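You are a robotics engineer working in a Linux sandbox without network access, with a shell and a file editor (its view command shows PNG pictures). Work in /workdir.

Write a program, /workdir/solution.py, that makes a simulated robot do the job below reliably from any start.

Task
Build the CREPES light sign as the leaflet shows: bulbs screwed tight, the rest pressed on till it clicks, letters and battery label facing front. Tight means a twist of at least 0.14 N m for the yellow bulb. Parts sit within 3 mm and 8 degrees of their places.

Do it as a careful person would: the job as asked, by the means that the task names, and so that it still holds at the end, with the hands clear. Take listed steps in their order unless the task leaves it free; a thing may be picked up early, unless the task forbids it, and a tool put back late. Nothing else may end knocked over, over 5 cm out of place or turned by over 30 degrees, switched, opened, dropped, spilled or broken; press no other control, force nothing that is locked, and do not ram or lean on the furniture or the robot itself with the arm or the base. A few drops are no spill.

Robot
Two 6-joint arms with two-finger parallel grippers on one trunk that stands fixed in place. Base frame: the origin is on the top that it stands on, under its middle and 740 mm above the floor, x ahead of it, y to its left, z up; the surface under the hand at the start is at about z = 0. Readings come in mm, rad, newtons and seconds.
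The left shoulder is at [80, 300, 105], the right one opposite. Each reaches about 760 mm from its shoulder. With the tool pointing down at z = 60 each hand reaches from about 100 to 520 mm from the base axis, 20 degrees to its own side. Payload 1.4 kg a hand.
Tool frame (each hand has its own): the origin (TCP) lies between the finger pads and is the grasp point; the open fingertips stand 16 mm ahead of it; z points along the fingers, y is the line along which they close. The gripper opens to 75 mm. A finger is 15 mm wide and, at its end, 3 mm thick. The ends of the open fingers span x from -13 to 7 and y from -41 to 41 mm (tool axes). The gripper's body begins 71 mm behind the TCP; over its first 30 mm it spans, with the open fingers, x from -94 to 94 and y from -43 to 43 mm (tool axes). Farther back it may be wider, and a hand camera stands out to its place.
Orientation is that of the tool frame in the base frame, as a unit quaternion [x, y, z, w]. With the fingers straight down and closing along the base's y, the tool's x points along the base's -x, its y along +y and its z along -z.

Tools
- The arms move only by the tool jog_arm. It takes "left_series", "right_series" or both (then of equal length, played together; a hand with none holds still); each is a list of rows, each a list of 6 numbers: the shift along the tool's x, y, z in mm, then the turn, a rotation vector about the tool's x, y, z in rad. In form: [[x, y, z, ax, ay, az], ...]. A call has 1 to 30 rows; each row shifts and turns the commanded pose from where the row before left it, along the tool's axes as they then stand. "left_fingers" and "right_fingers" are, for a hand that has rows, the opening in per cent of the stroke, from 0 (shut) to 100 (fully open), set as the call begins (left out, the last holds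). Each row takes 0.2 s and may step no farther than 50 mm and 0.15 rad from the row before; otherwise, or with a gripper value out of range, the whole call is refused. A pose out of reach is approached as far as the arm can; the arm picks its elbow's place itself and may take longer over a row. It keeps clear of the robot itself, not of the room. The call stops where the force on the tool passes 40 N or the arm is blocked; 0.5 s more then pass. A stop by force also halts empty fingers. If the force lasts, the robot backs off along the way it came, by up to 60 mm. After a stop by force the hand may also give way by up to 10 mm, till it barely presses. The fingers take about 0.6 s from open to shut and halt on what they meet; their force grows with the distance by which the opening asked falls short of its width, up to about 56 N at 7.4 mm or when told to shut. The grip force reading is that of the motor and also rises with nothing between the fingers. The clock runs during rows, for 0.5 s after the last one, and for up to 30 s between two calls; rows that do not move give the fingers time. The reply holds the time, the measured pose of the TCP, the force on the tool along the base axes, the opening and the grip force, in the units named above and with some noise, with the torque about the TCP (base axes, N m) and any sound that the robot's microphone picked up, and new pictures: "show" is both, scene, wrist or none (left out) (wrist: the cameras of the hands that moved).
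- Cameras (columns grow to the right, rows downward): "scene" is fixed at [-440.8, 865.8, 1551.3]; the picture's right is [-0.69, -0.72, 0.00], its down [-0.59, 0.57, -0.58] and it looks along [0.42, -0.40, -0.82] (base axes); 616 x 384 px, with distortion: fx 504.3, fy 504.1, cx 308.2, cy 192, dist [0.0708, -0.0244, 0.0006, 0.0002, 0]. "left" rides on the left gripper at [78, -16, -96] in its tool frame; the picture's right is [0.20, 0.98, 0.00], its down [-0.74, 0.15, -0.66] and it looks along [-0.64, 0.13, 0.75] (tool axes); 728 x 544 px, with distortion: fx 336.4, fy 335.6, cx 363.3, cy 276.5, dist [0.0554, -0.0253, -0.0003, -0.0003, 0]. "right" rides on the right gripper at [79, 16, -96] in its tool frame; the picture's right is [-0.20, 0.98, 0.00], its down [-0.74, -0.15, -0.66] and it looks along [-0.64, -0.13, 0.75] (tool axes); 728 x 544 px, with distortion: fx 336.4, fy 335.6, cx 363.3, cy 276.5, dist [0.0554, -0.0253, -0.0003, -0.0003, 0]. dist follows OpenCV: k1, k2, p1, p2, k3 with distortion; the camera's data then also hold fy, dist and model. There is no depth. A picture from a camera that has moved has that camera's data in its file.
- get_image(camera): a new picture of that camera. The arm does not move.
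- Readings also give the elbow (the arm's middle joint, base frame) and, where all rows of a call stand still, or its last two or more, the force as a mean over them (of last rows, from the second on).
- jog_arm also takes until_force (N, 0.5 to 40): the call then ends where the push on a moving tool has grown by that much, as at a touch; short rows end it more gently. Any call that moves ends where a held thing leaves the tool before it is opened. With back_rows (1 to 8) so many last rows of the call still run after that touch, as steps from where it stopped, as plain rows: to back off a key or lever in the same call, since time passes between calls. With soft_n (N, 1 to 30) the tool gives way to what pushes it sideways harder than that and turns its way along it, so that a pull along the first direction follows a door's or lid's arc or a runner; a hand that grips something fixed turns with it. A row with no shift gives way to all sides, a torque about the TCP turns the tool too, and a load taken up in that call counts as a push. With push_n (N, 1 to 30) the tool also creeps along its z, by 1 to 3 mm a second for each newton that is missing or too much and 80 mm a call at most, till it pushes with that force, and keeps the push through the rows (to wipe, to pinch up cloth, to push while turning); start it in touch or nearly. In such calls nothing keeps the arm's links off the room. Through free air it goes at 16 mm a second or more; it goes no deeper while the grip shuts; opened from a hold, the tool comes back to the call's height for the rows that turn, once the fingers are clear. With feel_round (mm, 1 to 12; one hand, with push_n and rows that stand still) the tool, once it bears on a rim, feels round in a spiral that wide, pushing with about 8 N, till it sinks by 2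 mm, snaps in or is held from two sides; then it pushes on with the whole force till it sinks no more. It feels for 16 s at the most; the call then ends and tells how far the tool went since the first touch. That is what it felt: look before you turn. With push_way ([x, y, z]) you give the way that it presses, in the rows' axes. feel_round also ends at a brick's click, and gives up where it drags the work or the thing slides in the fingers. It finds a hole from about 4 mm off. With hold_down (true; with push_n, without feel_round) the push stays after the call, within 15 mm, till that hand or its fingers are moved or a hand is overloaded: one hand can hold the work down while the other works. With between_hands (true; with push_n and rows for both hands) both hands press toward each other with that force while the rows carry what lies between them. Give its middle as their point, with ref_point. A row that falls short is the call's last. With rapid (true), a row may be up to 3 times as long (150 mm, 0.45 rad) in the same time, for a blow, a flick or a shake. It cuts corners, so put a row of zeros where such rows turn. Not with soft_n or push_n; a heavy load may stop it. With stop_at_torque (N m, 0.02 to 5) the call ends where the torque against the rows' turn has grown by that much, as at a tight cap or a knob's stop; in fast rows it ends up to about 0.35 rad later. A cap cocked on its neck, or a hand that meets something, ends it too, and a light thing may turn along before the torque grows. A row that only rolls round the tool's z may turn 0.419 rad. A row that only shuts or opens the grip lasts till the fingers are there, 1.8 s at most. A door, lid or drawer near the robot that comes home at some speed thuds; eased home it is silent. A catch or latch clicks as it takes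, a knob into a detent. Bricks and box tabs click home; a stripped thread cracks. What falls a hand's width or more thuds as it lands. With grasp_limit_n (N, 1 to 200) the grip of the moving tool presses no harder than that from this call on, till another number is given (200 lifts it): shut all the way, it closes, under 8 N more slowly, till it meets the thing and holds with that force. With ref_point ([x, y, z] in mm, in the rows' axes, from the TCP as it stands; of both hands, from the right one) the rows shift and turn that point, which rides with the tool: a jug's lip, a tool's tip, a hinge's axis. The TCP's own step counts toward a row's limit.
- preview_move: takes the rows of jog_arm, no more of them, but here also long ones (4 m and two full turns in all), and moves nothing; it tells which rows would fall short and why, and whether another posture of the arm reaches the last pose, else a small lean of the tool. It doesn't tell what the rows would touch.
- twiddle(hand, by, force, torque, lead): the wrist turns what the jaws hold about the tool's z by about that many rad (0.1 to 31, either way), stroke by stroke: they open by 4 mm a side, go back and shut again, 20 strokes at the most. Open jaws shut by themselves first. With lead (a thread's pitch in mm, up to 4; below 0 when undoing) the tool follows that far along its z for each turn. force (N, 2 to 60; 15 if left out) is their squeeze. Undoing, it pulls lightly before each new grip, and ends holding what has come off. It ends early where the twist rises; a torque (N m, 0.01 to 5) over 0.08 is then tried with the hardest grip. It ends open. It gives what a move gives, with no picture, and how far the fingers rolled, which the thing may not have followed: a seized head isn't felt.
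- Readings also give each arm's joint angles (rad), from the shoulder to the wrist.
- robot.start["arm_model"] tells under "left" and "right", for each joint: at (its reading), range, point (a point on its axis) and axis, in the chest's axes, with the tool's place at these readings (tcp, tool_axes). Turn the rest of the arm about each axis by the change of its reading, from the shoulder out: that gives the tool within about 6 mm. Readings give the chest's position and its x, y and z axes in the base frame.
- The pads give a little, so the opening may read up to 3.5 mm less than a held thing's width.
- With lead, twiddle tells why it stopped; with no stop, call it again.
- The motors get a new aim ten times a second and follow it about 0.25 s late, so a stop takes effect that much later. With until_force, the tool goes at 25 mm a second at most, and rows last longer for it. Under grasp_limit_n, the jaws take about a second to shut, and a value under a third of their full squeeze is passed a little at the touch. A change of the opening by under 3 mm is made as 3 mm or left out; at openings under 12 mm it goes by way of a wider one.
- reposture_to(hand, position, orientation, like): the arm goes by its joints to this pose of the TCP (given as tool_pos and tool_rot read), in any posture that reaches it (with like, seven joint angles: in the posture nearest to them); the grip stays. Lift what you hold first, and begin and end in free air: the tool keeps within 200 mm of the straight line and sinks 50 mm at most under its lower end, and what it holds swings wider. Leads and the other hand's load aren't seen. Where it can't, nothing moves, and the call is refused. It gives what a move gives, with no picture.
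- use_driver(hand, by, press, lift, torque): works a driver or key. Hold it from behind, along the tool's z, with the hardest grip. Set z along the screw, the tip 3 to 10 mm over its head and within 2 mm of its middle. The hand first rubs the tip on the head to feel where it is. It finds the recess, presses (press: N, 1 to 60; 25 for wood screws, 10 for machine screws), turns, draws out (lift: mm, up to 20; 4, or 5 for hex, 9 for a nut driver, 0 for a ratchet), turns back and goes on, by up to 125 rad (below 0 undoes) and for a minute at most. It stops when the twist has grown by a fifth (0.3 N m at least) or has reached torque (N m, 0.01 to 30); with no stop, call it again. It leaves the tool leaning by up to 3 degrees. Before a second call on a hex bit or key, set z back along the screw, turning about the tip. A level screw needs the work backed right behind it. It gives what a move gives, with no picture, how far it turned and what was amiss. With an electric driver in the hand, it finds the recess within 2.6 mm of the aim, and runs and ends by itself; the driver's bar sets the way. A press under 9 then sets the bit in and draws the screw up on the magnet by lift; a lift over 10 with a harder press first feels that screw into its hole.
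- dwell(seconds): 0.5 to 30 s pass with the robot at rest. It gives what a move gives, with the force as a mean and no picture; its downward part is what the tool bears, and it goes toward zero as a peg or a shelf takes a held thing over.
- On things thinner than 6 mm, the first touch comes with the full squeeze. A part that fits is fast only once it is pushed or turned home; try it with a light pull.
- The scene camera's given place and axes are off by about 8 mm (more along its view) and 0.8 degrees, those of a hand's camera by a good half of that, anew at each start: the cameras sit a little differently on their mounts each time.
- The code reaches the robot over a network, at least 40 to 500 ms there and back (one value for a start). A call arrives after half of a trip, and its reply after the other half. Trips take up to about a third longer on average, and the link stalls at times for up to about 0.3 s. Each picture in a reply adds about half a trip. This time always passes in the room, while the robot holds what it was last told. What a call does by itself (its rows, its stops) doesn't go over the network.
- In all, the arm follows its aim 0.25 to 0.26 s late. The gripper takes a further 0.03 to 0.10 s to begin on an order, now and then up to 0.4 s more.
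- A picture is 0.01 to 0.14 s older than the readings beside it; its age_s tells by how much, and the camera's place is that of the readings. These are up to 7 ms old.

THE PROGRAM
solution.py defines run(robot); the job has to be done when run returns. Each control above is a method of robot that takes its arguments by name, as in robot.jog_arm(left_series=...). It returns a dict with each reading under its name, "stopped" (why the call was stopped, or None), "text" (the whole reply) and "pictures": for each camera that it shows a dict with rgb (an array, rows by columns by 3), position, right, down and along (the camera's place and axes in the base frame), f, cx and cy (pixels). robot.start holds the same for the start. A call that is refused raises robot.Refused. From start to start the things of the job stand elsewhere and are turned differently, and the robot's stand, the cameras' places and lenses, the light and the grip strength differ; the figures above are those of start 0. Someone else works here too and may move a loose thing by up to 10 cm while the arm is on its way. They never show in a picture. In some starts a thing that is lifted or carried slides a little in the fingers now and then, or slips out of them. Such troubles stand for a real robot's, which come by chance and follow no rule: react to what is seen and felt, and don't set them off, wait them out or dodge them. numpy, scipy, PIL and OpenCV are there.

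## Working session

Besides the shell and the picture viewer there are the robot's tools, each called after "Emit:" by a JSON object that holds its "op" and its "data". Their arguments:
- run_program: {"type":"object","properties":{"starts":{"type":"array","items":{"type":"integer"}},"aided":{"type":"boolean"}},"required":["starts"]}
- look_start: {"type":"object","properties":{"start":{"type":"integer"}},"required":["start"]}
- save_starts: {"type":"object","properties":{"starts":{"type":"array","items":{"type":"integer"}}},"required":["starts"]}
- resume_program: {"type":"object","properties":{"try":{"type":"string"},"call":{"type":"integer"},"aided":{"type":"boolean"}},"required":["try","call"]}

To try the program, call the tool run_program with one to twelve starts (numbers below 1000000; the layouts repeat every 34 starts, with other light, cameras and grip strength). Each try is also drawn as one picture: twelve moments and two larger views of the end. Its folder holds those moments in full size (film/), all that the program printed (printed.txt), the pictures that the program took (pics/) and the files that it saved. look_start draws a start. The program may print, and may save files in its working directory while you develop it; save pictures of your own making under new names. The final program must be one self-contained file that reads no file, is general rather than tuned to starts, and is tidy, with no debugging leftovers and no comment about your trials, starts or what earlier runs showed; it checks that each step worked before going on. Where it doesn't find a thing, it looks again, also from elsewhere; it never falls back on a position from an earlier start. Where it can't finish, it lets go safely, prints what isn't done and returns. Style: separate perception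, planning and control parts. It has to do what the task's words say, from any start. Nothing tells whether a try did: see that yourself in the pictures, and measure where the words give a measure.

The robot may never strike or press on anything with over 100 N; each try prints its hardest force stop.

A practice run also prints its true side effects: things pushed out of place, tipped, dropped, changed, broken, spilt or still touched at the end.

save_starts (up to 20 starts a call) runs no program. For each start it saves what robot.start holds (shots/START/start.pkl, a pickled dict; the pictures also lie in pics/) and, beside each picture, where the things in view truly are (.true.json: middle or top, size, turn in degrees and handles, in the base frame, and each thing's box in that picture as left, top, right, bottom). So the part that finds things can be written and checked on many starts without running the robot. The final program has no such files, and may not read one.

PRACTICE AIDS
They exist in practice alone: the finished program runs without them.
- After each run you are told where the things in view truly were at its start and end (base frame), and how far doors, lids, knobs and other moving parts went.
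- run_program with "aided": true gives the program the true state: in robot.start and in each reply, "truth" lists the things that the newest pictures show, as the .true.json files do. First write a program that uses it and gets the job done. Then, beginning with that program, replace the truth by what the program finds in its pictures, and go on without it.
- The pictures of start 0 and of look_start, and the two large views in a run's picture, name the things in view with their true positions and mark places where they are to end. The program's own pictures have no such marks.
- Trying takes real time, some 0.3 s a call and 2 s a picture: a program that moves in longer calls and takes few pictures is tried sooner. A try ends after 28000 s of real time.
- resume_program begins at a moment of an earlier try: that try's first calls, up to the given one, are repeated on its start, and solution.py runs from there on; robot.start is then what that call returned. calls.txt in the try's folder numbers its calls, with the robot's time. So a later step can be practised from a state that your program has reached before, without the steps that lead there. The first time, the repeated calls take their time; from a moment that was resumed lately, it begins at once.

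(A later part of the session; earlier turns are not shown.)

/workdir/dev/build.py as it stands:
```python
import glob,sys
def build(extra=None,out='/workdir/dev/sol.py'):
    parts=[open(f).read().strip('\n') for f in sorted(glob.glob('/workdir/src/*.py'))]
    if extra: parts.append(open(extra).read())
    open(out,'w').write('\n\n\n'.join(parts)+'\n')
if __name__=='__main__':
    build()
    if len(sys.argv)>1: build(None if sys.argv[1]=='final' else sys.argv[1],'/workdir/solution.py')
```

```bash
cd /workdir && cat src/78*.py src/80*.py src/81*.py
```

```text
# ----------------------------------------------------------------------------------------------
# Perception: what is known of the table
# ----------------------------------------------------------------------------------------------

LEVELS, TALLEST, WALL = (0, 45, 70, 100, 135, 175, 220), 275, 900
ZONE_MARGIN = 120.0


class Room:
    """The parts, the sign's base, and a bound on the height of all else; places not seen count as taken."""

    def __init__(self, calibration, base):
        self.calibration, self.base, self.base_skin = calibration, base, base.skin(2)
        self.things, self.lost = [], []
        self.landmarks = [np.array([x, side * y]) for side in (-1, 1) for x, y in ((-60, 360), (260, 420), (420, 300))]
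        self.fixtures, self.accounted = np.zeros((2,) + MAP_SHAPE, np.int16)
        for x, y, radius, top in ((0, 0, 45, WALL), (ARM_FOOT[0], ARM_FOOT[1], 62, 150), (ARM_FOOT[0], -ARM_FOOT[1], 62, 150)):
            stamp_column(self.fixtures, x, y, radius, top)
            stamp_column(self.fixtures, x, y, 1.4 * radius, 20)
            stamp_column(self.accounted, x, y, 2.2 * radius, TALLEST)
        self.forget_space()

    def forget_space(self):
        self.ceiling = np.full(np.divide(MAP_SHAPE, 2).astype(int), TALLEST, np.int16)

    def carve(self, picture, floor):
        """Lowers the bound wherever a picture looks through empty space, for each pixel down to its floor."""
        for level in LEVELS:
            cells = np.argwhere(self.ceiling > level)
            points = np.c_[MAP_CORNER + 2 * MAP_CELL * (cells + 0.5), np.full(len(cells), level)]
            pixels = picture.pixels_of(points)
            through = picture.shows(pixels) & (unit(picture.camera[:3, 3] - points)[:, 2] > 0.38)
            through[through] = floor[tuple(pixels[through, ::-1].round().astype(int).T)] <= level
            self.ceiling[tuple(cells[through].T)] = level

    def unexplained(self):
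        """The bound on heights, but for what the base, the parts and the robot account for."""
        accounted, ceiling = self.accounted.copy(), self.ceiling.repeat(2, 0).repeat(2, 1)
        if self.calibration.sightings:
            outline = np.int32(map_cells(carry(self.calibration.base, self.base.corners * [1.1, 1.3, 0]))[::-1]).T.copy()
            cv2.fillConvexPoly(accounted, cv2.convexHull(outline), 100)
        return ceiling * (ceiling > np.maximum(accounted, self.accounted))

    def lacks(self, kind):
        return KIT_COUNTS[kind.name] - sum(thing.kind is kind for thing in self.things)

    def loose(self, kind):
        return [thing for thing in self.things if thing.kind is kind and not thing.seated]

    def enter(self, thing):
        self.things.append(thing)
        self.landmarks.append(thing.middle[:2])
        stamp_column(self.accounted, *thing.middle[:2], 25 + 0.5 * np.ptp(carry(thing.pose, thing.kind.shell)[:, :2], 0).max(), 100)
        self.lost = [other for other in self.lost if self.lacks(other.kind)]
        if thing.kind.name == "bulb" and thing.upright:
            stamp_column(self.fixtures, *thing.middle[:2], 54, BLOCK_TOP + 1)

    def lose(self, thing):
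        """Strikes a part off; bulbs that stand in one block go astray together."""
        in_block = [other for other in self.loose(thing.kind) if thing.kind.name == "bulb" and other.socket is None
                    and abs(other.pose[2, 3] - BLOCK_FLOOR) < 8]
        for other in in_block if thing in in_block else [thing]:
            self.things.remove(other)
            self.lost.append(other)

    def rename(self, thing, kind):
        """A letter has turned out to be another one; the least credible of that kind takes over its name."""
        namesakes = self.loose(kind)
        if not self.lacks(kind):
            if not namesakes:
                return
            min(namesakes, key=lambda other: other.credit).kind = thing.kind
        thing.kind, thing.credit = kind, 2.0

    def zone(self, margin):
        """The part of the room round the robot and the kit; walls may stand beyond it."""
        places = list(self.landmarks)
        if self.calibration.sightings:
            places += list(carry(self.calibration.base, self.base.corners)[:, :2])
        hull = cv2.convexHull(np.int32(map_cells(np.array(places))[::-1]).T.copy())
        zone = cv2.fillConvexPoly(np.zeros(MAP_SHAPE, np.uint8), hull, 1)
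        return cv2.polylines(zone, [hull], True, 1, int(2 * margin / MAP_CELL)) > 0

    def heights(self, without=None):
        others = self.unexplained()
        others = cv2.dilate(cv2.morphologyEx(others * (others > LEVELS[1]), cv2.MORPH_OPEN, disc(3)), disc(7))
        heights = np.where(self.zone(ZONE_MARGIN), np.maximum(others, self.fixtures), np.int16(WALL))
        if self.calibration.sightings:
            stamp_points(heights, carry(self.calibration.base, self.base_skin))
        for thing in self.things:
            if thing is not without:
                stamp_points(heights, carry(thing.pose, thing.kind.skin))
        for thing in self.lost:
            stamp_column(heights, *thing.middle[:2], 140, 90 if thing.upright else 40)
        return heights

    def free_spots(self, without, count=26):
        """Places on the bare table, with their distance from anything else, the roomiest first."""
        bare = cv2.morphologyEx(np.uint8(self.unexplained() == 0), cv2.MORPH_CLOSE, disc(4))
        free = (self.heights(without) == 0) & (bare > 0)
        places = np.mgrid[120:640:20, -580:581:20].reshape(2, -1).T.astype(float)
        width = ndimage.distance_transform_edt(free)[map_cells(places)] * MAP_CELL
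        radius = foot_distance(places)
        merit = np.where((width > 48) & (radius > 170) & (radius < 570), np.minimum(width, 130), -1.0)
        merit *= self.zone(30.0)[map_cells(places)]
        spots = []
        while len(spots) < count and merit.max() > 0:
            best = merit.argmax()
            spots.append((places[best], width[best]))
            merit[np.linalg.norm(places - places[best], axis=1) < 70] = -1.0
        return spots
# ----------------------------------------------------------------------------------------------
# Control: taking, carrying and putting down
# ----------------------------------------------------------------------------------------------

PARKED = np.array([-0.5, -0.35, 1.2, 1.45, np.pi / 2, 0.0])


class NoWay(Setback):
    """No free way was found, and nothing has moved."""


@dataclass
class Hold:
    """A part in a hand: its pose in the tool frame as it was gripped, and as it was last seen."""
    arm: Arm
    thing: Thing
    grip: Grip
    gripped: np.ndarray
    in_tool: np.ndarray

    @property
    def pose(self):
        return self.arm.tool @ self.in_tool

    def tool_for(self, frame):
        return frame @ inverse(self.in_tool)


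class Mover:
    """Moves the arms and the parts about without touching anything else."""

    def __init__(self, rig, eyes, room):
        self.rig, self.eyes, self.room = rig, eyes, room
        self.hold = None

    def reach(self, arm, without=None):
        heights = self.room.heights(without)
        parked, points, _ = arm_chain(OTHER[arm.hand], PARKED)
        for x, y, _ in np.linspace(points[0], parked[:3, 3], 4):
            stamp_column(heights, x, y, 80, WALL)
        return Reach(arm.shape, self.rig.calibration, Terrain(heights))

    def reaches(self, without):
        return {hand: self.reach(arm, without) for hand, arm in self.rig.arms.items()}

    def move(self, arm, ends, gap=None, look=False, **options):
        """Runs through row ends that should meet nothing, and makes sure that a held part is still there."""
        stopped = arm.jog(ends + ends[-1:] * look, gap, look, **options)
        self.check_hold()
        if stopped:
            raise Setback(f"the {arm.hand} arm was stopped: {stopped}")

    def check_hold(self):
        hold = self.hold
        if hold and hold.arm.gap < 0.45 * hold.grip.width:
            hold.thing.pose, hold.thing.dropped, self.hold = hold.pose, True, None
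            self.room.lose(hold.thing)
            raise Setback(f"the {hold.thing.kind.name} slipped out of the fingers")

    def travel(self, arm, joints, gap=None, first=(), look=True):
        """Goes through the row ends of first, then by a free way to the joint angles."""
        hold = self.hold if self.hold and self.hold.arm is arm else None
        start = arm_joints(arm.hand, first[-1]) if len(first) else arm.joints
        load = carry(hold.in_tool, hold.thing.kind.shell) if hold else None
        path = self.reach(arm, hold and hold.thing).route(start, joints, max(arm.gap, gap or 0.0), load)
        if path is None:
            raise NoWay(f"no free way for the {arm.hand} arm")
        self.move(arm, [*first, *arm.way(path)], gap, look)

    def rise(self, arm, height):
        """Raises the hand straight up, if it is lower than that."""
        reach, steps = self.reach(arm), np.arange(0.0, height - arm.tool[2, 3], 10.0)
        if len(steps) > 1:
            arm.jog(arm.way(np.array([reach.raised(arm.joints, step) for step in steps])))

    def park(self, arm):
        if np.abs(arm.joints - PARKED)[:5].max() > 0.1:
            self.travel(arm, np.append(PARKED[:5], np.clip(arm.joints[5], -1.0, 1.0)), look=False)

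    def working_arm(self, hand):
        self.park(self.rig.arms[OTHER[hand]])
        return self.rig.arms[hand]

    def bring(self, arm, tool, within, tries=2):
        """Corrects the aim till the tool is that near a pose; returns how far off it stays."""
        for _ in range(tries):
            distance, angle = apart(arm.tool, tool)
            if distance < within and angle < within / 80 or distance > 9.0:
                break
            arm.correct(tool)
        return apart(arm.tool, tool)[0]

    def back_off(self, arm, gap=None, look=False):
        """Opens the fingers, if asked, and draws the hand back along itself."""
        if gap is not None:
            arm.grip(gap)
        here = arm.tool
        ends = arm.line(here, self.reach(arm).eased(here @ shift(0, 0, -BACK_OFF)), STEADY)
        arm.jog(ends + ends[-1:] * look, look=look)

    def come_near(self, hand, thing, source, tool, gap):
        """Goes to just behind a tool pose at a part and measures the part; returns the arm and both poses anew."""
        arm = self.working_arm(hand)
        reach = self.reach(arm, thing)
        self.travel(arm, reach.joints(reach.eased(tool @ shift(0, 0, -BACK_OFF))), gap)
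        found = self.sight(arm, thing, source)
        corrected = found @ inverse(source) @ tool
        distance, angle = apart(tool, corrected)
        if distance > 16 or angle > 0.25 or reach.room(corrected) < -0.01 or reach.hand_clearance(corrected, gap) < 0.0:
            raise Setback(f"the {thing.kind.name} does not lie as was thought")
        return arm, found, corrected

    def sight(self, arm, thing, source):
        """Measures a resting part from nearby and makes sure what it is."""
        picture, kind = self.eyes.picture(arm), thing.kind
        others = [(other.kind.model, other.pose) for other in self.room.things if other is not thing]
        fit, found = self.eyes.find_nearby(picture, kind, source, others)
        if kind.colour == RED and fit.count > 20:
            self.room.rename(thing, self.eyes.likeliest_letter(picture, kind, found))
            if thing.kind is not kind:
                raise Setback(f"the {kind.name} has turned out to be the {thing.kind.name}")
        if fit.support < 0.45 or fit.count < 20:
            self.room.lose(thing)
            raise Setback(f"the {kind.name} is not where it was")
        if abs(source[2, 3] - nearest_rest(kind, source)[0][2, 3]) < 8:
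            found[2, 3] = nearest_rest(kind, source)[0][2, 3]
            self.eyes.learn(picture, fit, found)
        thing.pose = nearest_rest(kind, picture.camera @ fit.seen_from)[1]
        return thing.pose

    def take(self, thing, transfer):
        """Goes to a part, measures it from nearby and grips it."""
        grip, gap = transfer.grip, opening_for(transfer.grip.width)
        thing.shunned.append((transfer.hand, grip))
        arm, source, tool = self.come_near(transfer.hand, thing, transfer.source, transfer.source @ grip.tool, gap)
        over = self.reach(arm).eased(tool @ shift(0, 0, -0.75 * BACK_OFF))
        stopped = arm.jog(arm.line(arm.tool, over, SLOW) + arm.line(over, tool, (12.0, 0.04)))
        if not stopped and self.bring(arm, tool, 1.8) < 5.0:
            arm.grip(0.0, grasp_limit_n=thing.kind.squeeze)
            if abs(arm.gap - grip.width + 1.0) < 5.0:
                astray = to_step(inverse(arm.tool) @ tool) * ([1, 0, 1, 1, 1, 1] if thing.kind.name == "bulb" else
                                                               [1, 0, 1, 0, 1, 0])
                in_tool = from_step(astray) @ inverse(grip.tool)
                self.hold, thing.socket = Hold(arm, thing, grip, in_tool, in_tool), None
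                return
        self.back_off(arm, gap)
        raise Setback(f"the {thing.kind.name} was not gripped")

    def regard(self, picture):
        """Measures anew how the held part sits in the fingers, and whether it has slid."""
        hold = self.hold
        hold.in_tool, slid = self.eyes.find_held(picture, hold.thing.kind, hold.gripped)
        if slid:
            hold.gripped = hold.in_tool

    def carry_over(self, target, lift, over):
        """Lifts the held part and brings it to that high over a pose."""
        arm = self.hold.arm
        here, reach = arm.tool, self.reach(arm, self.hold.thing)
        first = arm.line(here, shift(0, 0, lift) @ here, SLOW)
        first += arm.line(shift(0, 0, lift) @ here, reach.eased(shift(0, 0, lift + 15) @ here), STEADY)
        self.travel(arm, reach.joints(reach.eased(self.hold.tool_for(shift(0, 0, over) @ target))), first=first)

    def put_down(self, target):
        """Sets the held part, which hangs just over a place on the table, down there."""
        hold, arm = self.hold, self.hold.arm
        self.regard(self.eyes.picture(arm))
        tool, reach = hold.tool_for(shift(0, 0, -1.5) @ target), self.reach(arm, hold.thing)
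        if reach.room(tool) < -0.03 or reach.hand_clearance(tool, opening_for(hold.grip.width)) < -6.0:
            raise NoWay(f"the {hold.thing.kind.name} has slid too far to be put down there")
        over = reach.eased(shift(0, 0, 10) @ tool)
        arm.jog(arm.line(arm.tool, over, SLOW) + arm.line(over, tool, (5.0, 0.03)))
        self.check_hold()
        self.let_go(shift(*(hold.pose - target)[:2, 3], 0) @ target, opening_for(hold.grip.width))

    def let_go(self, frame, gap, look=False):
        hold, self.hold = self.hold, None
        hold.thing.pose, hold.thing.shunned = frame, []
        self.back_off(hold.arm, gap, look)

    def drag(self, thing, drag):
        """Presses the shut fingertips on a part and draws it along the table."""
        arm, source, tool = self.come_near(drag.hand, thing, thing.pose, drag.tool, 0.0)
        over, pressed = shift(0, 0, 12) @ tool, shift(0, 0, -8) @ tool
        end = shift(*drag.pull) @ pressed
        arm.jog(arm.line(arm.tool, over, SLOW) + arm.line(over, pressed, (6.0, 0.03)) + [arm.as_read(pressed)] * 2
                + arm.line(pressed, end, (10.0, 0.05)) + [arm.as_read(end)] * 2)
        arm.jog(arm.line(arm.tool, self.reach(arm).eased(shift(0, 0, 40) @ arm.tool), STEADY))
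        thing.pose = shift(*0.8 * drag.pull) @ source
        self.room.lose(thing)
# ----------------------------------------------------------------------------------------------
# Control: looking round
# ----------------------------------------------------------------------------------------------

LEAST_CREDIT = 0.22


def table_points(centre, radius, spacing):
    points = np.mgrid[70:830:spacing, -640:641:spacing, 15:16].reshape(3, -1).T.astype(float)
    return points[(foot_distance(points) < 760) & (np.linalg.norm((points - centre)[:, :2], axis=1) < radius)]


class Scout:
    """Takes the cameras to where they can see the table, the base and the parts."""

    def __init__(self, mover, random):
        self.mover, self.rig, self.eyes, self.room = mover, mover.rig, mover.eyes, mover.room
        self.table = Wish(table_points(np.zeros(3), np.inf, 50), 420.0)
        for arm in self.rig.arms.values():
            self.eyes.find_mount(arm)
        self.finders = {hand: ViewFinder(hand, arm.mount, random) for hand, arm in self.rig.arms.items()}

    def look(self, wish, hands=HANDS):
        """A list with the picture from the best view that can be reached, or an empty one."""
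        views = [view for hand in hands for view in
                 self.finders[hand].ranked(self.mover.reach(self.rig.arms[hand]), self.rig.arms[hand].joints, wish)]
        for _, hand, joints in sorted(views, key=lambda view: -view[0]):
            wish.tried.append((hand, joints))
            try:
                self.mover.travel(self.mover.working_arm(hand), joints, STROKE)
            except NoWay:
                continue
            if self.rig.arms[hand].mount_support < 0.7:
                self.eyes.find_mount(self.rig.arms[hand])
            picture = self.eyes.picture(self.rig.arms[hand])
            shown = wish.quality(picture.camera[None])[0] * picture.shows(picture.pixels_of(wish.points))
            wish.weights = wish.weights * (1 - 0.8 * shown)
            return [picture]
        return []

    def survey(self):
        """Finds the base, calibrates both arms on it, and maps the parts and the obstacles."""
        pictures = []
        for arm in self.rig.arms.values():
            self.mover.rise(arm, TALLEST + 50)
        for hand in HANDS[:1] * 4 + HANDS[1:] * 4:
            pictures += self.look(self.table, [hand])
        for _ in range(8):
            self._sight_base(pictures)
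            if self.rig.calibration.sightings:
                break
            pictures += self.look(self.table)
        else:
            raise Setback("the sign's base was not found")
        for hand in reversed(HANDS):
            pictures += self._calibrate(hand, 380.0, 2)
        self._map(pictures, {})
        for hand in HANDS:
            pictures += self._calibrate(hand, 230.0, max(self._sightings(hand) + 2, 4))
        self._map(pictures, self._study(pictures))

    def _sightings(self, hand):
        return sum(sighting.hand == hand for sighting in self.rig.calibration.sightings)

    def _sight_base(self, pictures):
        for picture in sorted(pictures, key=lambda picture: -np.sum(picture.looks[BLUE] > 128)):
            fit = self.eyes.search_base(self.eyes.placed(picture))
            if fit:
                self.eyes.learn(picture, fit)

    def _calibrate(self, hand, distance, count):
        """Views the base till a hand has sighted it so many times."""
        places = np.array(list(product((-250, -195, -70, 70, 195, 250), (-40, 45), [45])), float)
        wish, pictures = Wish(carry(self.rig.calibration.base, places), distance), []
        while self._sightings(hand) < count and len(pictures) < 4:
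            wish.weights = 1.0
            new = self.look(wish, [hand])
            if not new:
                break
            self._sight_base(new)
            pictures += new
        return pictures

    def _map(self, pictures, finds, afresh=True):
        if afresh:
            self.room.forget_space()
        for picture in pictures:
            if self._sightings(picture.arm.hand):
                self.room.carve(self.eyes.placed(picture), self.eyes.empty_above(picture, finds.get(picture, [])))

    def _study(self, pictures, any_rest=False):
        """Enters the lacking parts that pictures agree on; returns what each picture showed of them."""
        rests = []
        for kind in filter(self.room.lacks, self.eyes.kinds.values()):
            lost = [thing for thing in self.room.lost if thing.kind is kind]
            usual = [nearest_rest(kind, thing.pose)[0] for thing in lost] or kind.rests[:1]
            anyhow = any_rest or any(thing.dropped for thing in lost)
            odds = [(rest, 1.0 if any(rest is other for other in usual) else 0.8 * anyhow) for rest in kind.rests]
            rests += [(kind, rest, likely) for rest, likely in odds if likely]
        groups, finds = [], {}
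        for picture in pictures:
            for thing in self.eyes.search_parts(self.eyes.placed(picture), self.room.things, rests):
                group = [group for group in groups if group[0][1].kind.colour == thing.kind.colour
                         and np.linalg.norm(group[0][1].middle - thing.middle) < 35]
                groups += [] if group else [[]]
                (group or groups[-1:])[0].append((picture, thing))
        votes = [(sum(thing.credit for _, thing in group if thing.kind is kind), group, kind)
                 for group in groups for kind in self.eyes.kinds.values()]
        for vote, group, kind in sorted(votes, key=lambda vote: -vote[0]):
            if vote > LEAST_CREDIT and group and self.room.lacks(kind):
                best = max((thing for _, thing in group if thing.kind is kind), key=lambda thing: thing.credit)
                best.pose[2, 3], best.credit = nearest_rest(kind, best.pose)[0][2, 3], vote
                self.room.enter(best)
                while group:
                    picture, thing = group.pop()
                    finds.setdefault(picture, []).append(thing)
        return finds

    def look_round(self, wish, any_rest=False):
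        """Takes one more view and enters what it shows of lacking parts and of free space."""
        pictures = self.look(wish)
        finds = self._study(pictures, any_rest)
        for picture in pictures:
            known = [thing for thing in self.room.things if not thing.seated and self.eyes.confirms(picture, thing)]
            self._map([picture], {picture: finds.get(picture, []) + known}, afresh=False)

    def find_lost(self):
        """Looks for the parts that have gone astray, round where they last were."""
        while self.room.lost:
            thing = self.room.lost[0]
            for arm in self.rig.arms.values():
                self.mover.rise(arm, 125.0)
            near, far = (Wish(table_points(thing.middle, radius, radius / 5), 1.1 * radius + 130) for radius in (130, 260))
            for count, wish in enumerate([near] * 3 + [far] * 3):
                if thing in self.room.lost:
                    self.look_round(wish, any_rest=count > 0)
            self.room.lost = [other for other in self.room.lost if other.kind is not thing.kind]

    def find(self, kind):
        """Looks over the table till a loose part of a kind is known, and returns those known."""
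        self.find_lost()
        for count in range(12):
            if self.room.loose(kind):
                break
            self.look_round(self.table, any_rest=count % 3 == 2)
        return self.room.loose(kind)

    def read_label(self, thing):
        """Looks at the faces of the standing battery till its label tells its front and top."""
        for side in (-1, -1, 1, 1):
            face = carry(thing.pose, list(product((-15, 15), [14 * side], (10, 40, 70))))
            if not thing.oriented:
                wish = Wish(face, 210.0, side * thing.pose[:3, 1], tried=thing.views)
                for picture in self.look(wish):
                    fit, frame = self.eyes.find_nearby(picture, thing.kind, thing.pose)
                    labelled = self.eyes.read_label(picture, frame if fit.support > 0.4 else thing.pose)
                    if labelled is not None:
                        thing.pose, thing.oriented = labelled, True
```

```bash
cd /workdir && cat src/82*.py src/85*.py src/90*.py; cat dev/w.py dev/v1.py dev/mk.sh
```

```text
# ----------------------------------------------------------------------------------------------
# Control: pressing parts home
# ----------------------------------------------------------------------------------------------

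PUSHES = (16.0, 22.0, 28.0, 34.0)


class Fitter:
    """Lines a held part up with its seat on the base, lowers it and presses it till it clicks."""

    def __init__(self, mover):
        self.mover, self.rig, self.eyes, self.room = mover, mover.rig, mover.eyes, mover.room

    def locate(self, picture, seat):
        """A seat's pose as a picture shows it, or None."""
        hold = self.mover.hold
        others = [(thing.kind.model, hold.pose if hold and thing is hold.thing else thing.pose)
                  for thing in self.room.things if thing.seated or thing.socket is not None or hold and thing is hold.thing]
        fit = self.eyes.measure(picture, self.eyes.base, self.rig.calibration.base, spread_of(1.0, 0.2),
                                [14, 9, 6, 3, 2, 1.5], others)
        if fit.support < 0.4 or fit.count < 25:
            return None
        self.eyes.learn(picture, fit)
        return picture.camera @ fit.seen_from @ seat.frame

    def align(self, seat):
        """Brings the held part over its seat by eye; returns the pose that it is to have there."""
        hold, arm = self.mover.hold, self.mover.hold.arm
        for count in range(6):
            picture = self.eyes.picture(arm)
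            self.mover.regard(picture)
            seen = self.locate(picture, seat)
            goal = self.rig.calibration.base @ seat.frame if seen is None else seen
            if hold.thing.kind.round:
                goal = goal @ pose(turn(2, heading(inverse(goal) @ hold.pose)))
            error, leeway = to_step(inverse(goal) @ hold.pose), 1.0 + 0.25 * count
            if count and seen is not None and np.hypot(*error[:2]) < 0.5 * leeway and norm(error[3:]) < 0.014 * leeway:
                return goal
            reach, tool = self.mover.reach(arm, hold.thing), hold.tool_for(goal)
            if reach.room(tool) < -0.04 or reach.hand_clearance(tool, hold.grip.width) < -5.0:
                raise NoWay(f"the {hold.thing.kind.name} has slid too far in the fingers")
            arm.correct(shift(0, 0, seat.lead + 4.0) @ tool, look=True)
            self.mover.check_hold()
        raise Setback(f"the {hold.thing.kind.name} could not be lined up")

    def lower(self, goal, height):
        """Lowers the held part to that high over its goal; returns how high it stays."""
        hold = self.mover.hold
        hold.arm.correct(hold.tool_for(goal @ shift(0, 0, height)), (5.0, 0.03))
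        self.mover.check_hold()
        return (inverse(goal) @ hold.pose)[2, 3]

    def lift_out(self, goal, seat):
        hold = self.mover.hold
        hold.arm.correct(shift(0, 0, seat.lead + 6.0 - (inverse(goal) @ hold.pose)[2, 3]) @ hold.arm.tool, look=True)
        self.mover.check_hold()

    def push(self, force, rows, **options):
        arm = self.mover.hold.arm
        arm.jog([arm.aim] * rows, push_n=force, push_way=(-arm.tool[2, :3]).round(4).tolist(), **options)
        self.mover.check_hold()

    def press_home(self, seat):
        """Presses the held part, which hangs over its seat, home and lets go of it."""
        thing = self.mover.hold.thing
        for attempt in range(3):
            goal, self.rig.heard = self.align(seat), ""
            entered = self.lower(goal, 0.0) < 0.5 * seat.lead
            if not entered and attempt:
                self.push(12.0, 6, feel_round=3.0)
            for force in PUSHES if entered or attempt else ():
                if not self.rig.clicked:
                    self.push(force, 6)
            self.push(1.0, 5)
            if self.rig.clicked:
                thing.seated = True
                self.mover.let_go(self.rig.calibration.base @ seat.frame, opening_for(self.mover.hold.grip.width, True))
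                return
            self.lift_out(goal, seat)
        raise Setback(f"the {thing.kind.name} did not click home")
# ----------------------------------------------------------------------------------------------
# Control: screwing in a bulb
# ----------------------------------------------------------------------------------------------

STROKE_GAP, SPIN_GRIP, SEAT_TWIST = 2 * GLOBE_RADIUS + 17.0, 12.0, 0.2


class Screwer:
    """Sets a bulb into its socket, starts its thread and turns it tight, stroke by stroke."""

    def __init__(self, fitter):
        self.fitter, self.mover = fitter, fitter.mover
        self.rig, self.eyes = fitter.rig, fitter.eyes

    def start_thread(self, seat, screwing=True):
        """Sets the held bulb, which hangs over a socket, on its thread, gives it a first turn and lets go."""
        hold, arm = self.mover.hold, self.mover.hold.arm
        goal = self.fitter.align(seat)
        if self.fitter.lower(goal, -2.0) > 3.5:
            self.fitter.lift_out(goal, seat)
            raise Setback("the bulb did not go into its socket")
        if screwing:
            reach = self.mover.reach(arm, hold.thing)
            tools = stroke_from(reach, goal, hold.tool_for(goal @ shift(0, 0, -2.0)), 2 * GLOBE_RADIUS + 9.0)
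            if len(tools) > 2:
                arm.jog(paced(arm.as_read(tools), FAST, True))
                self.mover.check_hold()
        hold.thing.socket = seat
        self.mover.let_go(self.rig.calibration.base @ seat.frame, STROKE_GAP, look=True)
        self.inspect(arm, hold.thing)

    def inspect(self, arm, thing):
        """Measures a bulb in its socket; returns the socket's pose and how far the bulb has still to sink."""
        picture = self.eyes.picture(arm)
        socket = self.fitter.locate(picture, thing.socket)
        socket = self.rig.calibration.base @ thing.socket.frame if socket is None else socket
        guess = socket @ shift(0, 0, thing.pose[2, 3] - thing.socket.frame[2, 3])
        others = [(self.eyes.base, socket @ inverse(thing.socket.frame))]
        fit = fit_model(thing.kind.model, picture, inverse(picture.camera) @ guess, spread_of([1, 1, 5], [4, 4, 0.1]),
                        [20, 12, 7, 4, 2, 1.5], [(model, inverse(picture.camera) @ at) for model, at in others])
        globe = carry(inverse(socket) @ picture.camera @ fit.seen_from, [0.0, 0.0, GLOBE_CENTRE]) - GLOBE_CENTRE * UP
        if fit.support < 0.35:
            thing.socket, thing.dropped = None, True
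            self.mover.room.lose(thing)
            raise Setback("the bulb is not in its socket")
        thing.pose = self.rig.calibration.base @ thing.socket.frame @ shift(0, 0, globe[2])
        return socket @ shift(*0.5 * globe[:2], 0), globe[2] + THREAD_LENGTH

    def screw_tight(self, thing):
        """Turns a bulb that stands in its socket till the twist rises, and checks that it has gone down."""
        reaches = self.mover.reaches(thing)
        hand, tools = best_stroke(reaches, thing.pose, STROKE_GAP)
        if len(tools) < 6:
            raise Setback("there is no room to turn the bulb")
        arm, planned = self.mover.working_arm(hand), thing.pose
        self.mover.travel(arm, reaches[hand].joints(reaches[hand].eased(tools[0] @ shift(0, 0, -BACK_OFF))), STROKE_GAP)
        socket, left = self.inspect(arm, thing)
        tools = shift(*(socket @ shift(0, 0, left - THREAD_LENGTH) - planned)[:3, 3]) @ tools
        self.mover.move(arm, arm.line(arm.tool, tools[0], (12.0, 0.04)))
        twisted, sunk = False, 0.0
        for _ in range(int(np.ceil((THREAD_LENGTH + 5.0) / (tools[0, 2, 3] - tools[-1, 2, 3]))) + 1):
            stroke = shift(0, 0, -min(sunk, left)) @ tools
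            stroke[:, 2, 3] = np.maximum(stroke[:, 2, 3], tools[0, 2, 3] - left)
            twisted = self.turn_stroke(arm, stroke)
            sunk += tools[0, 2, 3] - tools[-1, 2, 3]
            if twisted:
                break
        self.mover.back_off(arm, look=True)
        if self.inspect(arm, thing)[1] > 2.5 or not twisted:
            raise Setback("the bulb has not turned tight")
        thing.seated = True

    def turn_stroke(self, arm, stroke):
        """Swings the open hand back, grips the globe, turns it and opens; returns whether the twist rose."""
        nearest = np.argmin(norm(to_step(inverse(arm.tool) @ stroke)[:, 3:], axis=1))
        if nearest:
            self.mover.move(arm, paced(arm.as_read(stroke[nearest::-1]), SWIFT, True), rapid=True)
        arm.grip(0.0, grasp_limit_n=SPIN_GRIP)
        if abs(arm.gap - 2 * GLOBE_RADIUS + 1.0) > 5.0:
            self.mover.back_off(arm, STROKE_GAP)
            raise Setback("the bulb was not gripped")
        stopped = arm.jog(paced(arm.as_read(stroke), FAST, True), stop_at_torque=SEAT_TWIST)
        arm.grip(STROKE_GAP)
        return bool(stopped)
# ----------------------------------------------------------------------------------------------
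# The job
# ----------------------------------------------------------------------------------------------

MOST_MOVES = 16


class Job:
    """The leaflet's steps, each tried anew from what is seen till it is done."""

    def __init__(self, robot):
        self.rig, self.kinds, self.random = Rig(robot), kit(), np.random.default_rng(0)
        self.eyes = Eyes(self.rig, self.kinds)
        self.room = Room(self.rig.calibration, self.eyes.base)
        self.mover = Mover(self.rig, self.eyes, self.room)
        self.scout = Scout(self.mover, self.random)
        self.fitter = Fitter(self.mover)
        self.screwer = Screwer(self.fitter)
        self.open_seats, self.setbacks = seats(), 0

    def build(self):
        self.scout.survey()
        base = self.rig.calibration.base
        bulbs = np.mean([thing.middle for thing in self.scout.find(self.kinds["bulb"])] or [base[:3, 3]], 0)
        foot = ARM_FOOT * [1, np.sign(bulbs[1]), 1]
        self.open_seats[:len(SOCKETS)] = sorted(self.open_seats[:len(SOCKETS)],
                                                key=lambda seat: -norm((base @ seat.frame)[:3, 3] - foot))
        for seat in list(self.open_seats):
            self.fill(seat)

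    def fill(self, seat):
        self.setbacks = 0
        for _ in range(MOST_MOVES):
            try:
                if self.advance(seat):
                    self.open_seats.remove(seat)
                    return
            except Setback as setback:
                print(f"{seat.name}: {setback}")
                self.setbacks += 1
                self.put_away()

    def advance(self, seat):
        """Brings a part one move nearer to a seat; returns whether it is fast there."""
        things = self.scout.find(self.kinds[seat.kind])
        if not things:
            raise Setback(f"no {seat.kind} was found")
        for thing in things:
            if thing.socket is seat:
                self.screwer.screw_tight(thing)
                return True
            if seat.kind == "battery" and thing.upright and not thing.oriented:
                self.scout.read_label(thing)
        thing, chain = self.choose(things, seat)
        if not chain:
            self.make_reachable(thing, seat)
            return False
        transfer = chain[0]
        self.mover.take(thing, transfer)
        lift, place = self.lift_at(transfer.source, thing.kind), transfer.station.seat
        if place is None:
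            self.mover.carry_over(transfer.target, lift, 22.0)
            self.mover.put_down(transfer.target)
        elif seat.kind == "bulb":
            self.mover.carry_over(self.wound_back(transfer.target), lift, place.lead + 10.0)
            self.screwer.start_thread(place, screwing=place is seat)
        else:
            self.mover.carry_over(transfer.target, lift, place.lead + 10.0)
            self.fitter.press_home(seat)
        return thing.seated

    @staticmethod
    def lift_at(frame, kind):
        """How far a part has to go straight up from where it rests."""
        return 24.0 if kind.name == "bulb" or carry(frame, kind.shell)[:, 2].min() > 15.0 else 12.0

    def wound_back(self, target):
        """The held bulb's pose in a socket, spun so that the hand can give it the longest first turn."""
        hold = self.mover.hold
        reach, tool = self.mover.reach(hold.arm, hold.thing), hold.tool_for(target)
        tools = longest_stroke(reach, target, tool, opening_for(hold.grip.width, True))
        tools = tools[reach.room(shift(0, 0, 18.0) @ tools) > LEAST_ROOM] if len(tools) else tools
        return tools[min(2, len(tools) // 2)] @ hold.in_tool if len(tools) else target

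    def layovers(self, thing, seat=None):
        """The stations at which a part can be left on its way."""
        kind, base = thing.kind, self.rig.calibration.base
        if kind.name == "bulb":
            taken = [other.socket for other in self.room.things if other is not thing] + [seat]
            return [Station(base @ other.frame @ SPINS, other.lead + 8.0, 0.5, other) for other in self.open_seats
                    if other.kind == "bulb" and not any(other is used for used in taken)]
        return [Station(shift(*place, 0) @ SPINS @ rest, 12.0,
                        0.002 * max(0.0, 110.0 - width) + self.random.uniform(0, 0.01 + 0.1 * self.setbacks))
                for place, width in self.room.free_spots(thing) for rest in kind.rests[:kind.layovers]
                if width > 62 or abs(rest[2, 2]) > 0.9]

    def choose(self, things, seat):
        """The part with the cheapest chain of transfers to a seat, and that chain (empty if there is none)."""
        plans = []
        for thing in things:
            spins = SPINS if thing.kind.round else np.eye(4)[None]
            stations = [Station(thing.pose @ spins, self.lift_at(thing.pose, thing.kind)), *self.layovers(thing, seat),
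                        Station(self.rig.calibration.base @ seat.frame @ spins, seat.lead + 8.0, 0.0, seat)]
            planner = TransferPlanner(thing.kind, self.mover.reaches(thing), stations, thing.shunned,
                                      direct=seat.kind != "battery" or thing.oriented)
            plans.append((*planner.plan(), thing))
        _, chain, thing = min(plans, key=lambda plan: (plan[0], foot_distance(plan[2].middle)))
        return thing, chain

    def make_reachable(self, thing, seat):
        """With no chain of transfers: draws a far part nearer, else looks for more free space."""
        far, self.setbacks = foot_distance(thing.middle) > 470, self.setbacks + 1
        low = carry(thing.pose, thing.kind.shell)[:, 2].max() < 45
        drag = plan_drag(self.mover.reaches(thing), thing.kind, thing.pose, self.random) if low else None
        if drag and (far or self.setbacks > 2):
            self.mover.drag(thing, drag)
            return
        for centre in (thing.middle, (self.rig.calibration.base @ seat.frame)[:3, 3]):
            points = table_points(centre, 200.0, 20)
            unseen = self.room.unexplained()[map_cells(points)] > LEVELS[1]
            if unseen.any():
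                self.scout.look_round(Wish(points[unseen], 300.0, tried=thing.views))

    def put_away(self):
        """After a setback: sets a held part down wherever that can be done, and lifts a hand that is low."""
        hold = self.mover.hold
        if hold is None:
            return
        thing, places = hold.thing, []
        reach, gap = self.mover.reach(hold.arm, thing), opening_for(hold.grip.width)
        for station in self.layovers(thing):
            tools = hold.tool_for(station.poses)
            room = np.minimum(reach.room(tools), reach.room(shift(0, 0, station.lift) @ tools))
            for index in np.flatnonzero(room > 0.05):
                if reach.hand_clearance(tools[index], gap) > 3.0:
                    travel = np.abs(reach.joints(tools[index]) - hold.arm.joints).max()
                    places.append((station.cost + 0.3 * travel - min(room[index], 0.2), station, station.poses[index]))
        for _, station, target in sorted(places, key=lambda place: place[0])[:12]:
            try:
                self.mover.carry_over(target, 24.0 * (hold.pose[2, 3] < 75), station.lift + 6.0)
                if station.seat:
                    self.screwer.start_thread(station.seat, screwing=False)
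                else:
                    self.mover.put_down(target)
            except Setback as setback:
                print(f"{thing.kind.name}: {setback}")
            if self.mover.hold is None:
                thing.shunned.append((hold.arm.hand, hold.grip))
                return
        raise Setback(f"the {thing.kind.name} can not be put down")

    def finish(self):
        for arm in self.rig.arms.values():
            try:
                self.mover.park(arm)
            except Setback:
                self.mover.rise(arm, TALLEST)
        if self.open_seats:
            print("Not done: " + ", ".join(seat.name for seat in self.open_seats))
        else:
            print("The sign is built.")


def run(robot):
    job = Job(robot)
    try:
        job.build()
    except Setback as setback:
        print(f"Stopped: {setback}")
    job.finish()
import sys,time,traceback,pickle,re,os,builtins
np.set_printoptions(precision=1,suppress=True,linewidth=200)
_D=np.array([1,1,1,57.3,57.3,57.3]);_N=[];_S={'i':0,'t':0}
def note(*a): _N.append('%d %.0fs '%(_S['i'],_S['t'])+' '.join('%.2f'%x if isinstance(x,float) else str(x) for x in a))
def print(*a,**k): note('PRINT',*a);builtins.print(_S['i'],*a,**k)
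class Rec:
    def __init__(s,robot): s.r=robot;s.start=robot.start;s.Refused=robot.Refused;s.log=[('start',{},s.slim(robot.start))]
    def slim(s,o): return {**o,'pictures':{h:{k:v for k,v in p.items() if k!='rgb'} for h,p in (o.get('pictures') or {}).items()}}
    def __getattr__(s,name):
        def f(**kw):
            o=getattr(s.r,name)(**kw);s.log.append((name,kw,s.slim(o)));_S.update(i=len(s.log)-1,t=o.get('time',0))
            extra=[l for l in o['text'].split('\n') if not re.match(r'(time|left[_ ]|right[_ ]|chest)',l)]
            if extra: note('  REPLY',' | '.join(extra)[:260])
            return o
        return f
def hook(cls,name,after,before=None):
    old=getattr(cls,name)
    def new(self,*a,**k):
        b=before(self,*a,**k) if before else None
        r=old(self,*a,**k)
        try: after(self,r,b,*a,**k)
        except Exception as x: note('hook',name,repr(x))
        return r
    setattr(cls,name,new)
def tru(rig,name,p):
    w={'bulb':'yellow'}.get(name,name if len(name)>1 else 'letter '+name.lower());T=[t for t in rig.reply.get('truth',[]) if w in t['name']]
    if not T: return ''
    t=min(T,key=lambda t:norm(np.array(t['centre'])-p));return 'TRUE %s yaw %s tilt %s'%(t['centre'],t['yaw'],t['tilt'])
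hook(Scout,'look',lambda s,r,b,w,*a:note('look',w.distance,*[(p.arm.hand,p.camera[:3,3].round().tolist()) for p in r]))
hook(Eyes,'search_base',lambda s,f,b,p:f and note('  base',p.arm.hand,f.support,f.count))
hook(Scout,'_study',lambda s,r,b,*a,**k:note('things',*['%s(%d,%d)%.1f%s'%(t.kind.name[:3],*t.middle[:2],t.credit,'' if nearest_rest(t.kind,t.pose)[0] is t.kind.rests[0] else '*') for t in s.room.things if t not in b]),lambda s,*a,**k:list(s.room.things))
hook(Job,'choose',lambda s,r,b,th,seat:note('PLAN',seat.name,r[0].middle.round(),*['%s/%d>%s%s'%(c.hand[0],57.3*np.arccos(-c.grip.tool[2,2].clip(-1,1)),c.target[:3,3].round(),'u' if c.target[2,2]>.9 else 'l') for c in r[1]],'cpu %.1f'%(time.process_time()-b)),lambda *a:time.process_time())
hook(Eyes,'find_nearby',lambda s,r,b,p,k,g,*a:note('  sight',k.name,r[0].support,r[0].count,to_step(inverse(g)@p.camera@r[0].seen_from)*_D))
hook(Eyes,'find_held',lambda s,r,b,p,k,g:note('  held','SLID' if r[1] else '',to_step(r[0]@inverse(g))*_D,'gap',p.gap,*['%.2f/%d'%(f.support,f.count) for f in _S.pop('fits',[])]))
hook(Eyes,'measure_held',lambda s,r,b,*a:_S.setdefault('fits',[]).append(r))
hook(Eyes,'read_label',lambda s,r,b,p,f:note('  label',None if r is None else (r[2,2].round(),(r[:3,1]@f[:3,1]).round())))
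hook(Mover,'take',lambda s,r,b,t,tr:note('  took',s.hold.arm.gap,to_step(s.hold.in_tool@tr.grip.tool)*_D,'F',s.hold.arm.value('wrist_force')))
hook(Mover,'put_down',lambda s,r,b,t:note('  put'))
hook(Mover,'drag',lambda s,r,b,t,d:note('  dragged',d.hand,d.pull,57.3*np.arccos(-d.tool[2,2])))
def _loc(s,r,b,p,seat):
    h=s.mover.hold
    if r is None: note('  locate NONE');return
    e=to_step(inverse(r@pose(turn(2,heading(inverse(r)@h.pose)*h.thing.kind.round)))@h.pose)*_D if h else ''
    note('  seat',e,'%.2f/%d'%(_S['m'].support,_S['m'].count),tru(s.rig,h.thing.kind.name,r[:3,3]) if h else '')
hook(Eyes,'measure',lambda s,r,*a,**k:_S.update(m=r));hook(Fitter,'locate',_loc)
hook(Fitter,'align',lambda s,r,*a:_S.update(goal=r))
hook(Fitter,'lower',lambda s,r,b,g,h:note('  lowered',to_step(inverse(g)@s.mover.hold.pose)*_D,s.mover.hold.arm.value('wrist_force')))
hook(Fitter,'push',lambda s,r,b,f,n,**k:note('  push',f,to_step(inverse(_S['goal'])@s.mover.hold.pose)*_D,s.mover.hold.arm.value('wrist_force')))
hook(Screwer,'inspect',lambda s,r,b,a,t:note('  bulb left',r[1],tru(s.rig,'bulb',t.middle)))
def _jog(s,r,b,ends,gap=None,look=False,**o):
    if 'stop_at_torque' in o: note('  stroke',len(ends),'rest %.0f deg'%(57.3*apart(s.reading,ends[-1])[1]),'off %.1f'%apart(s.reading,ends[-1])[0],'tq',s.value('torque'),'F',s.value('wrist_force'),'gf',s.value('finger_force'))
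hook(Arm,'jog',_jog)
_run=run
def run(robot):
    robot=Rec(robot);t0=time.time();note(os.getcwd())
    try:
        if 'variant' in globals(): variant(robot)
        _run(robot)
    except Exception: note(traceback.format_exc());builtins.print(traceback.format_exc()[-500:])
    finally:
        note('real',time.time()-t0,'cpu',time.process_time());builtins.print(_N[-1])
        if type(robot.r).__name__!="Replay": pickle.dump(robot.log,open('log.pkl','wb'));open('notes.txt','w').write('\n'.join(_N)+'\n')
def variant(robot):
    sys.path.insert(0,'/workdir/dev');from lay import layout
    c=[t for t in robot.start['truth'] if 'sign base' in t['name']][0]['centre']
    s=[k for k in range(34) if any('sign base' in t['name'] and np.allclose(t['centre'],c,atol=2) for t in layout(k))][0]
    want={0:[0,1],5:[0,1],3:[4,5,6],13:[4,5,6],1:[7,8,9],22:[9,10,11]}[s];fill=Job.fill;n=[0]
    def f(self,seat):
        n[0]+=1
        if n[0]-1 in want and _S['t']<480: fill(self,seat)
    Job.fill=f
    ts=Screwer.turn_stroke
    def t(self,arm,stroke):
        r=ts(self,arm,stroke)
        if r and n[0]==2:
            for g in (6,12,20,35,200):
                k=np.argmin(norm(to_step(inverse(arm.tool)@stroke)[:,3:],axis=1));arm.jog(paced(arm.as_read(stroke[k::-1] if k else stroke[1::-1]),FAST,True));arm.grip(0,grasp_limit_n=g)
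                for a in (0,3,6,9):
                    arm.jog(paced(arm.as_read(stroke[a:a+4]),STEADY));note('  test',g,a,'lag %.1f'%(57.3*apart(arm.reading,arm.aim)[1]),arm.value('torque'),arm.value('finger_force'),arm.gap)
                arm.grip(STROKE_GAP,look=True);note('  open',arm.value('torque'),tru(self.rig,'bulb',stroke[0,:3,3]))
        return r
    Screwer.turn_stroke=t
#!/bin/bash
cd /workdir; cat dev/w.py $1 > /tmp/extra.py; python3 dev/build.py /tmp/extra.py; python3 -c "compile(open('solution.py').read(),'s','exec')"
```

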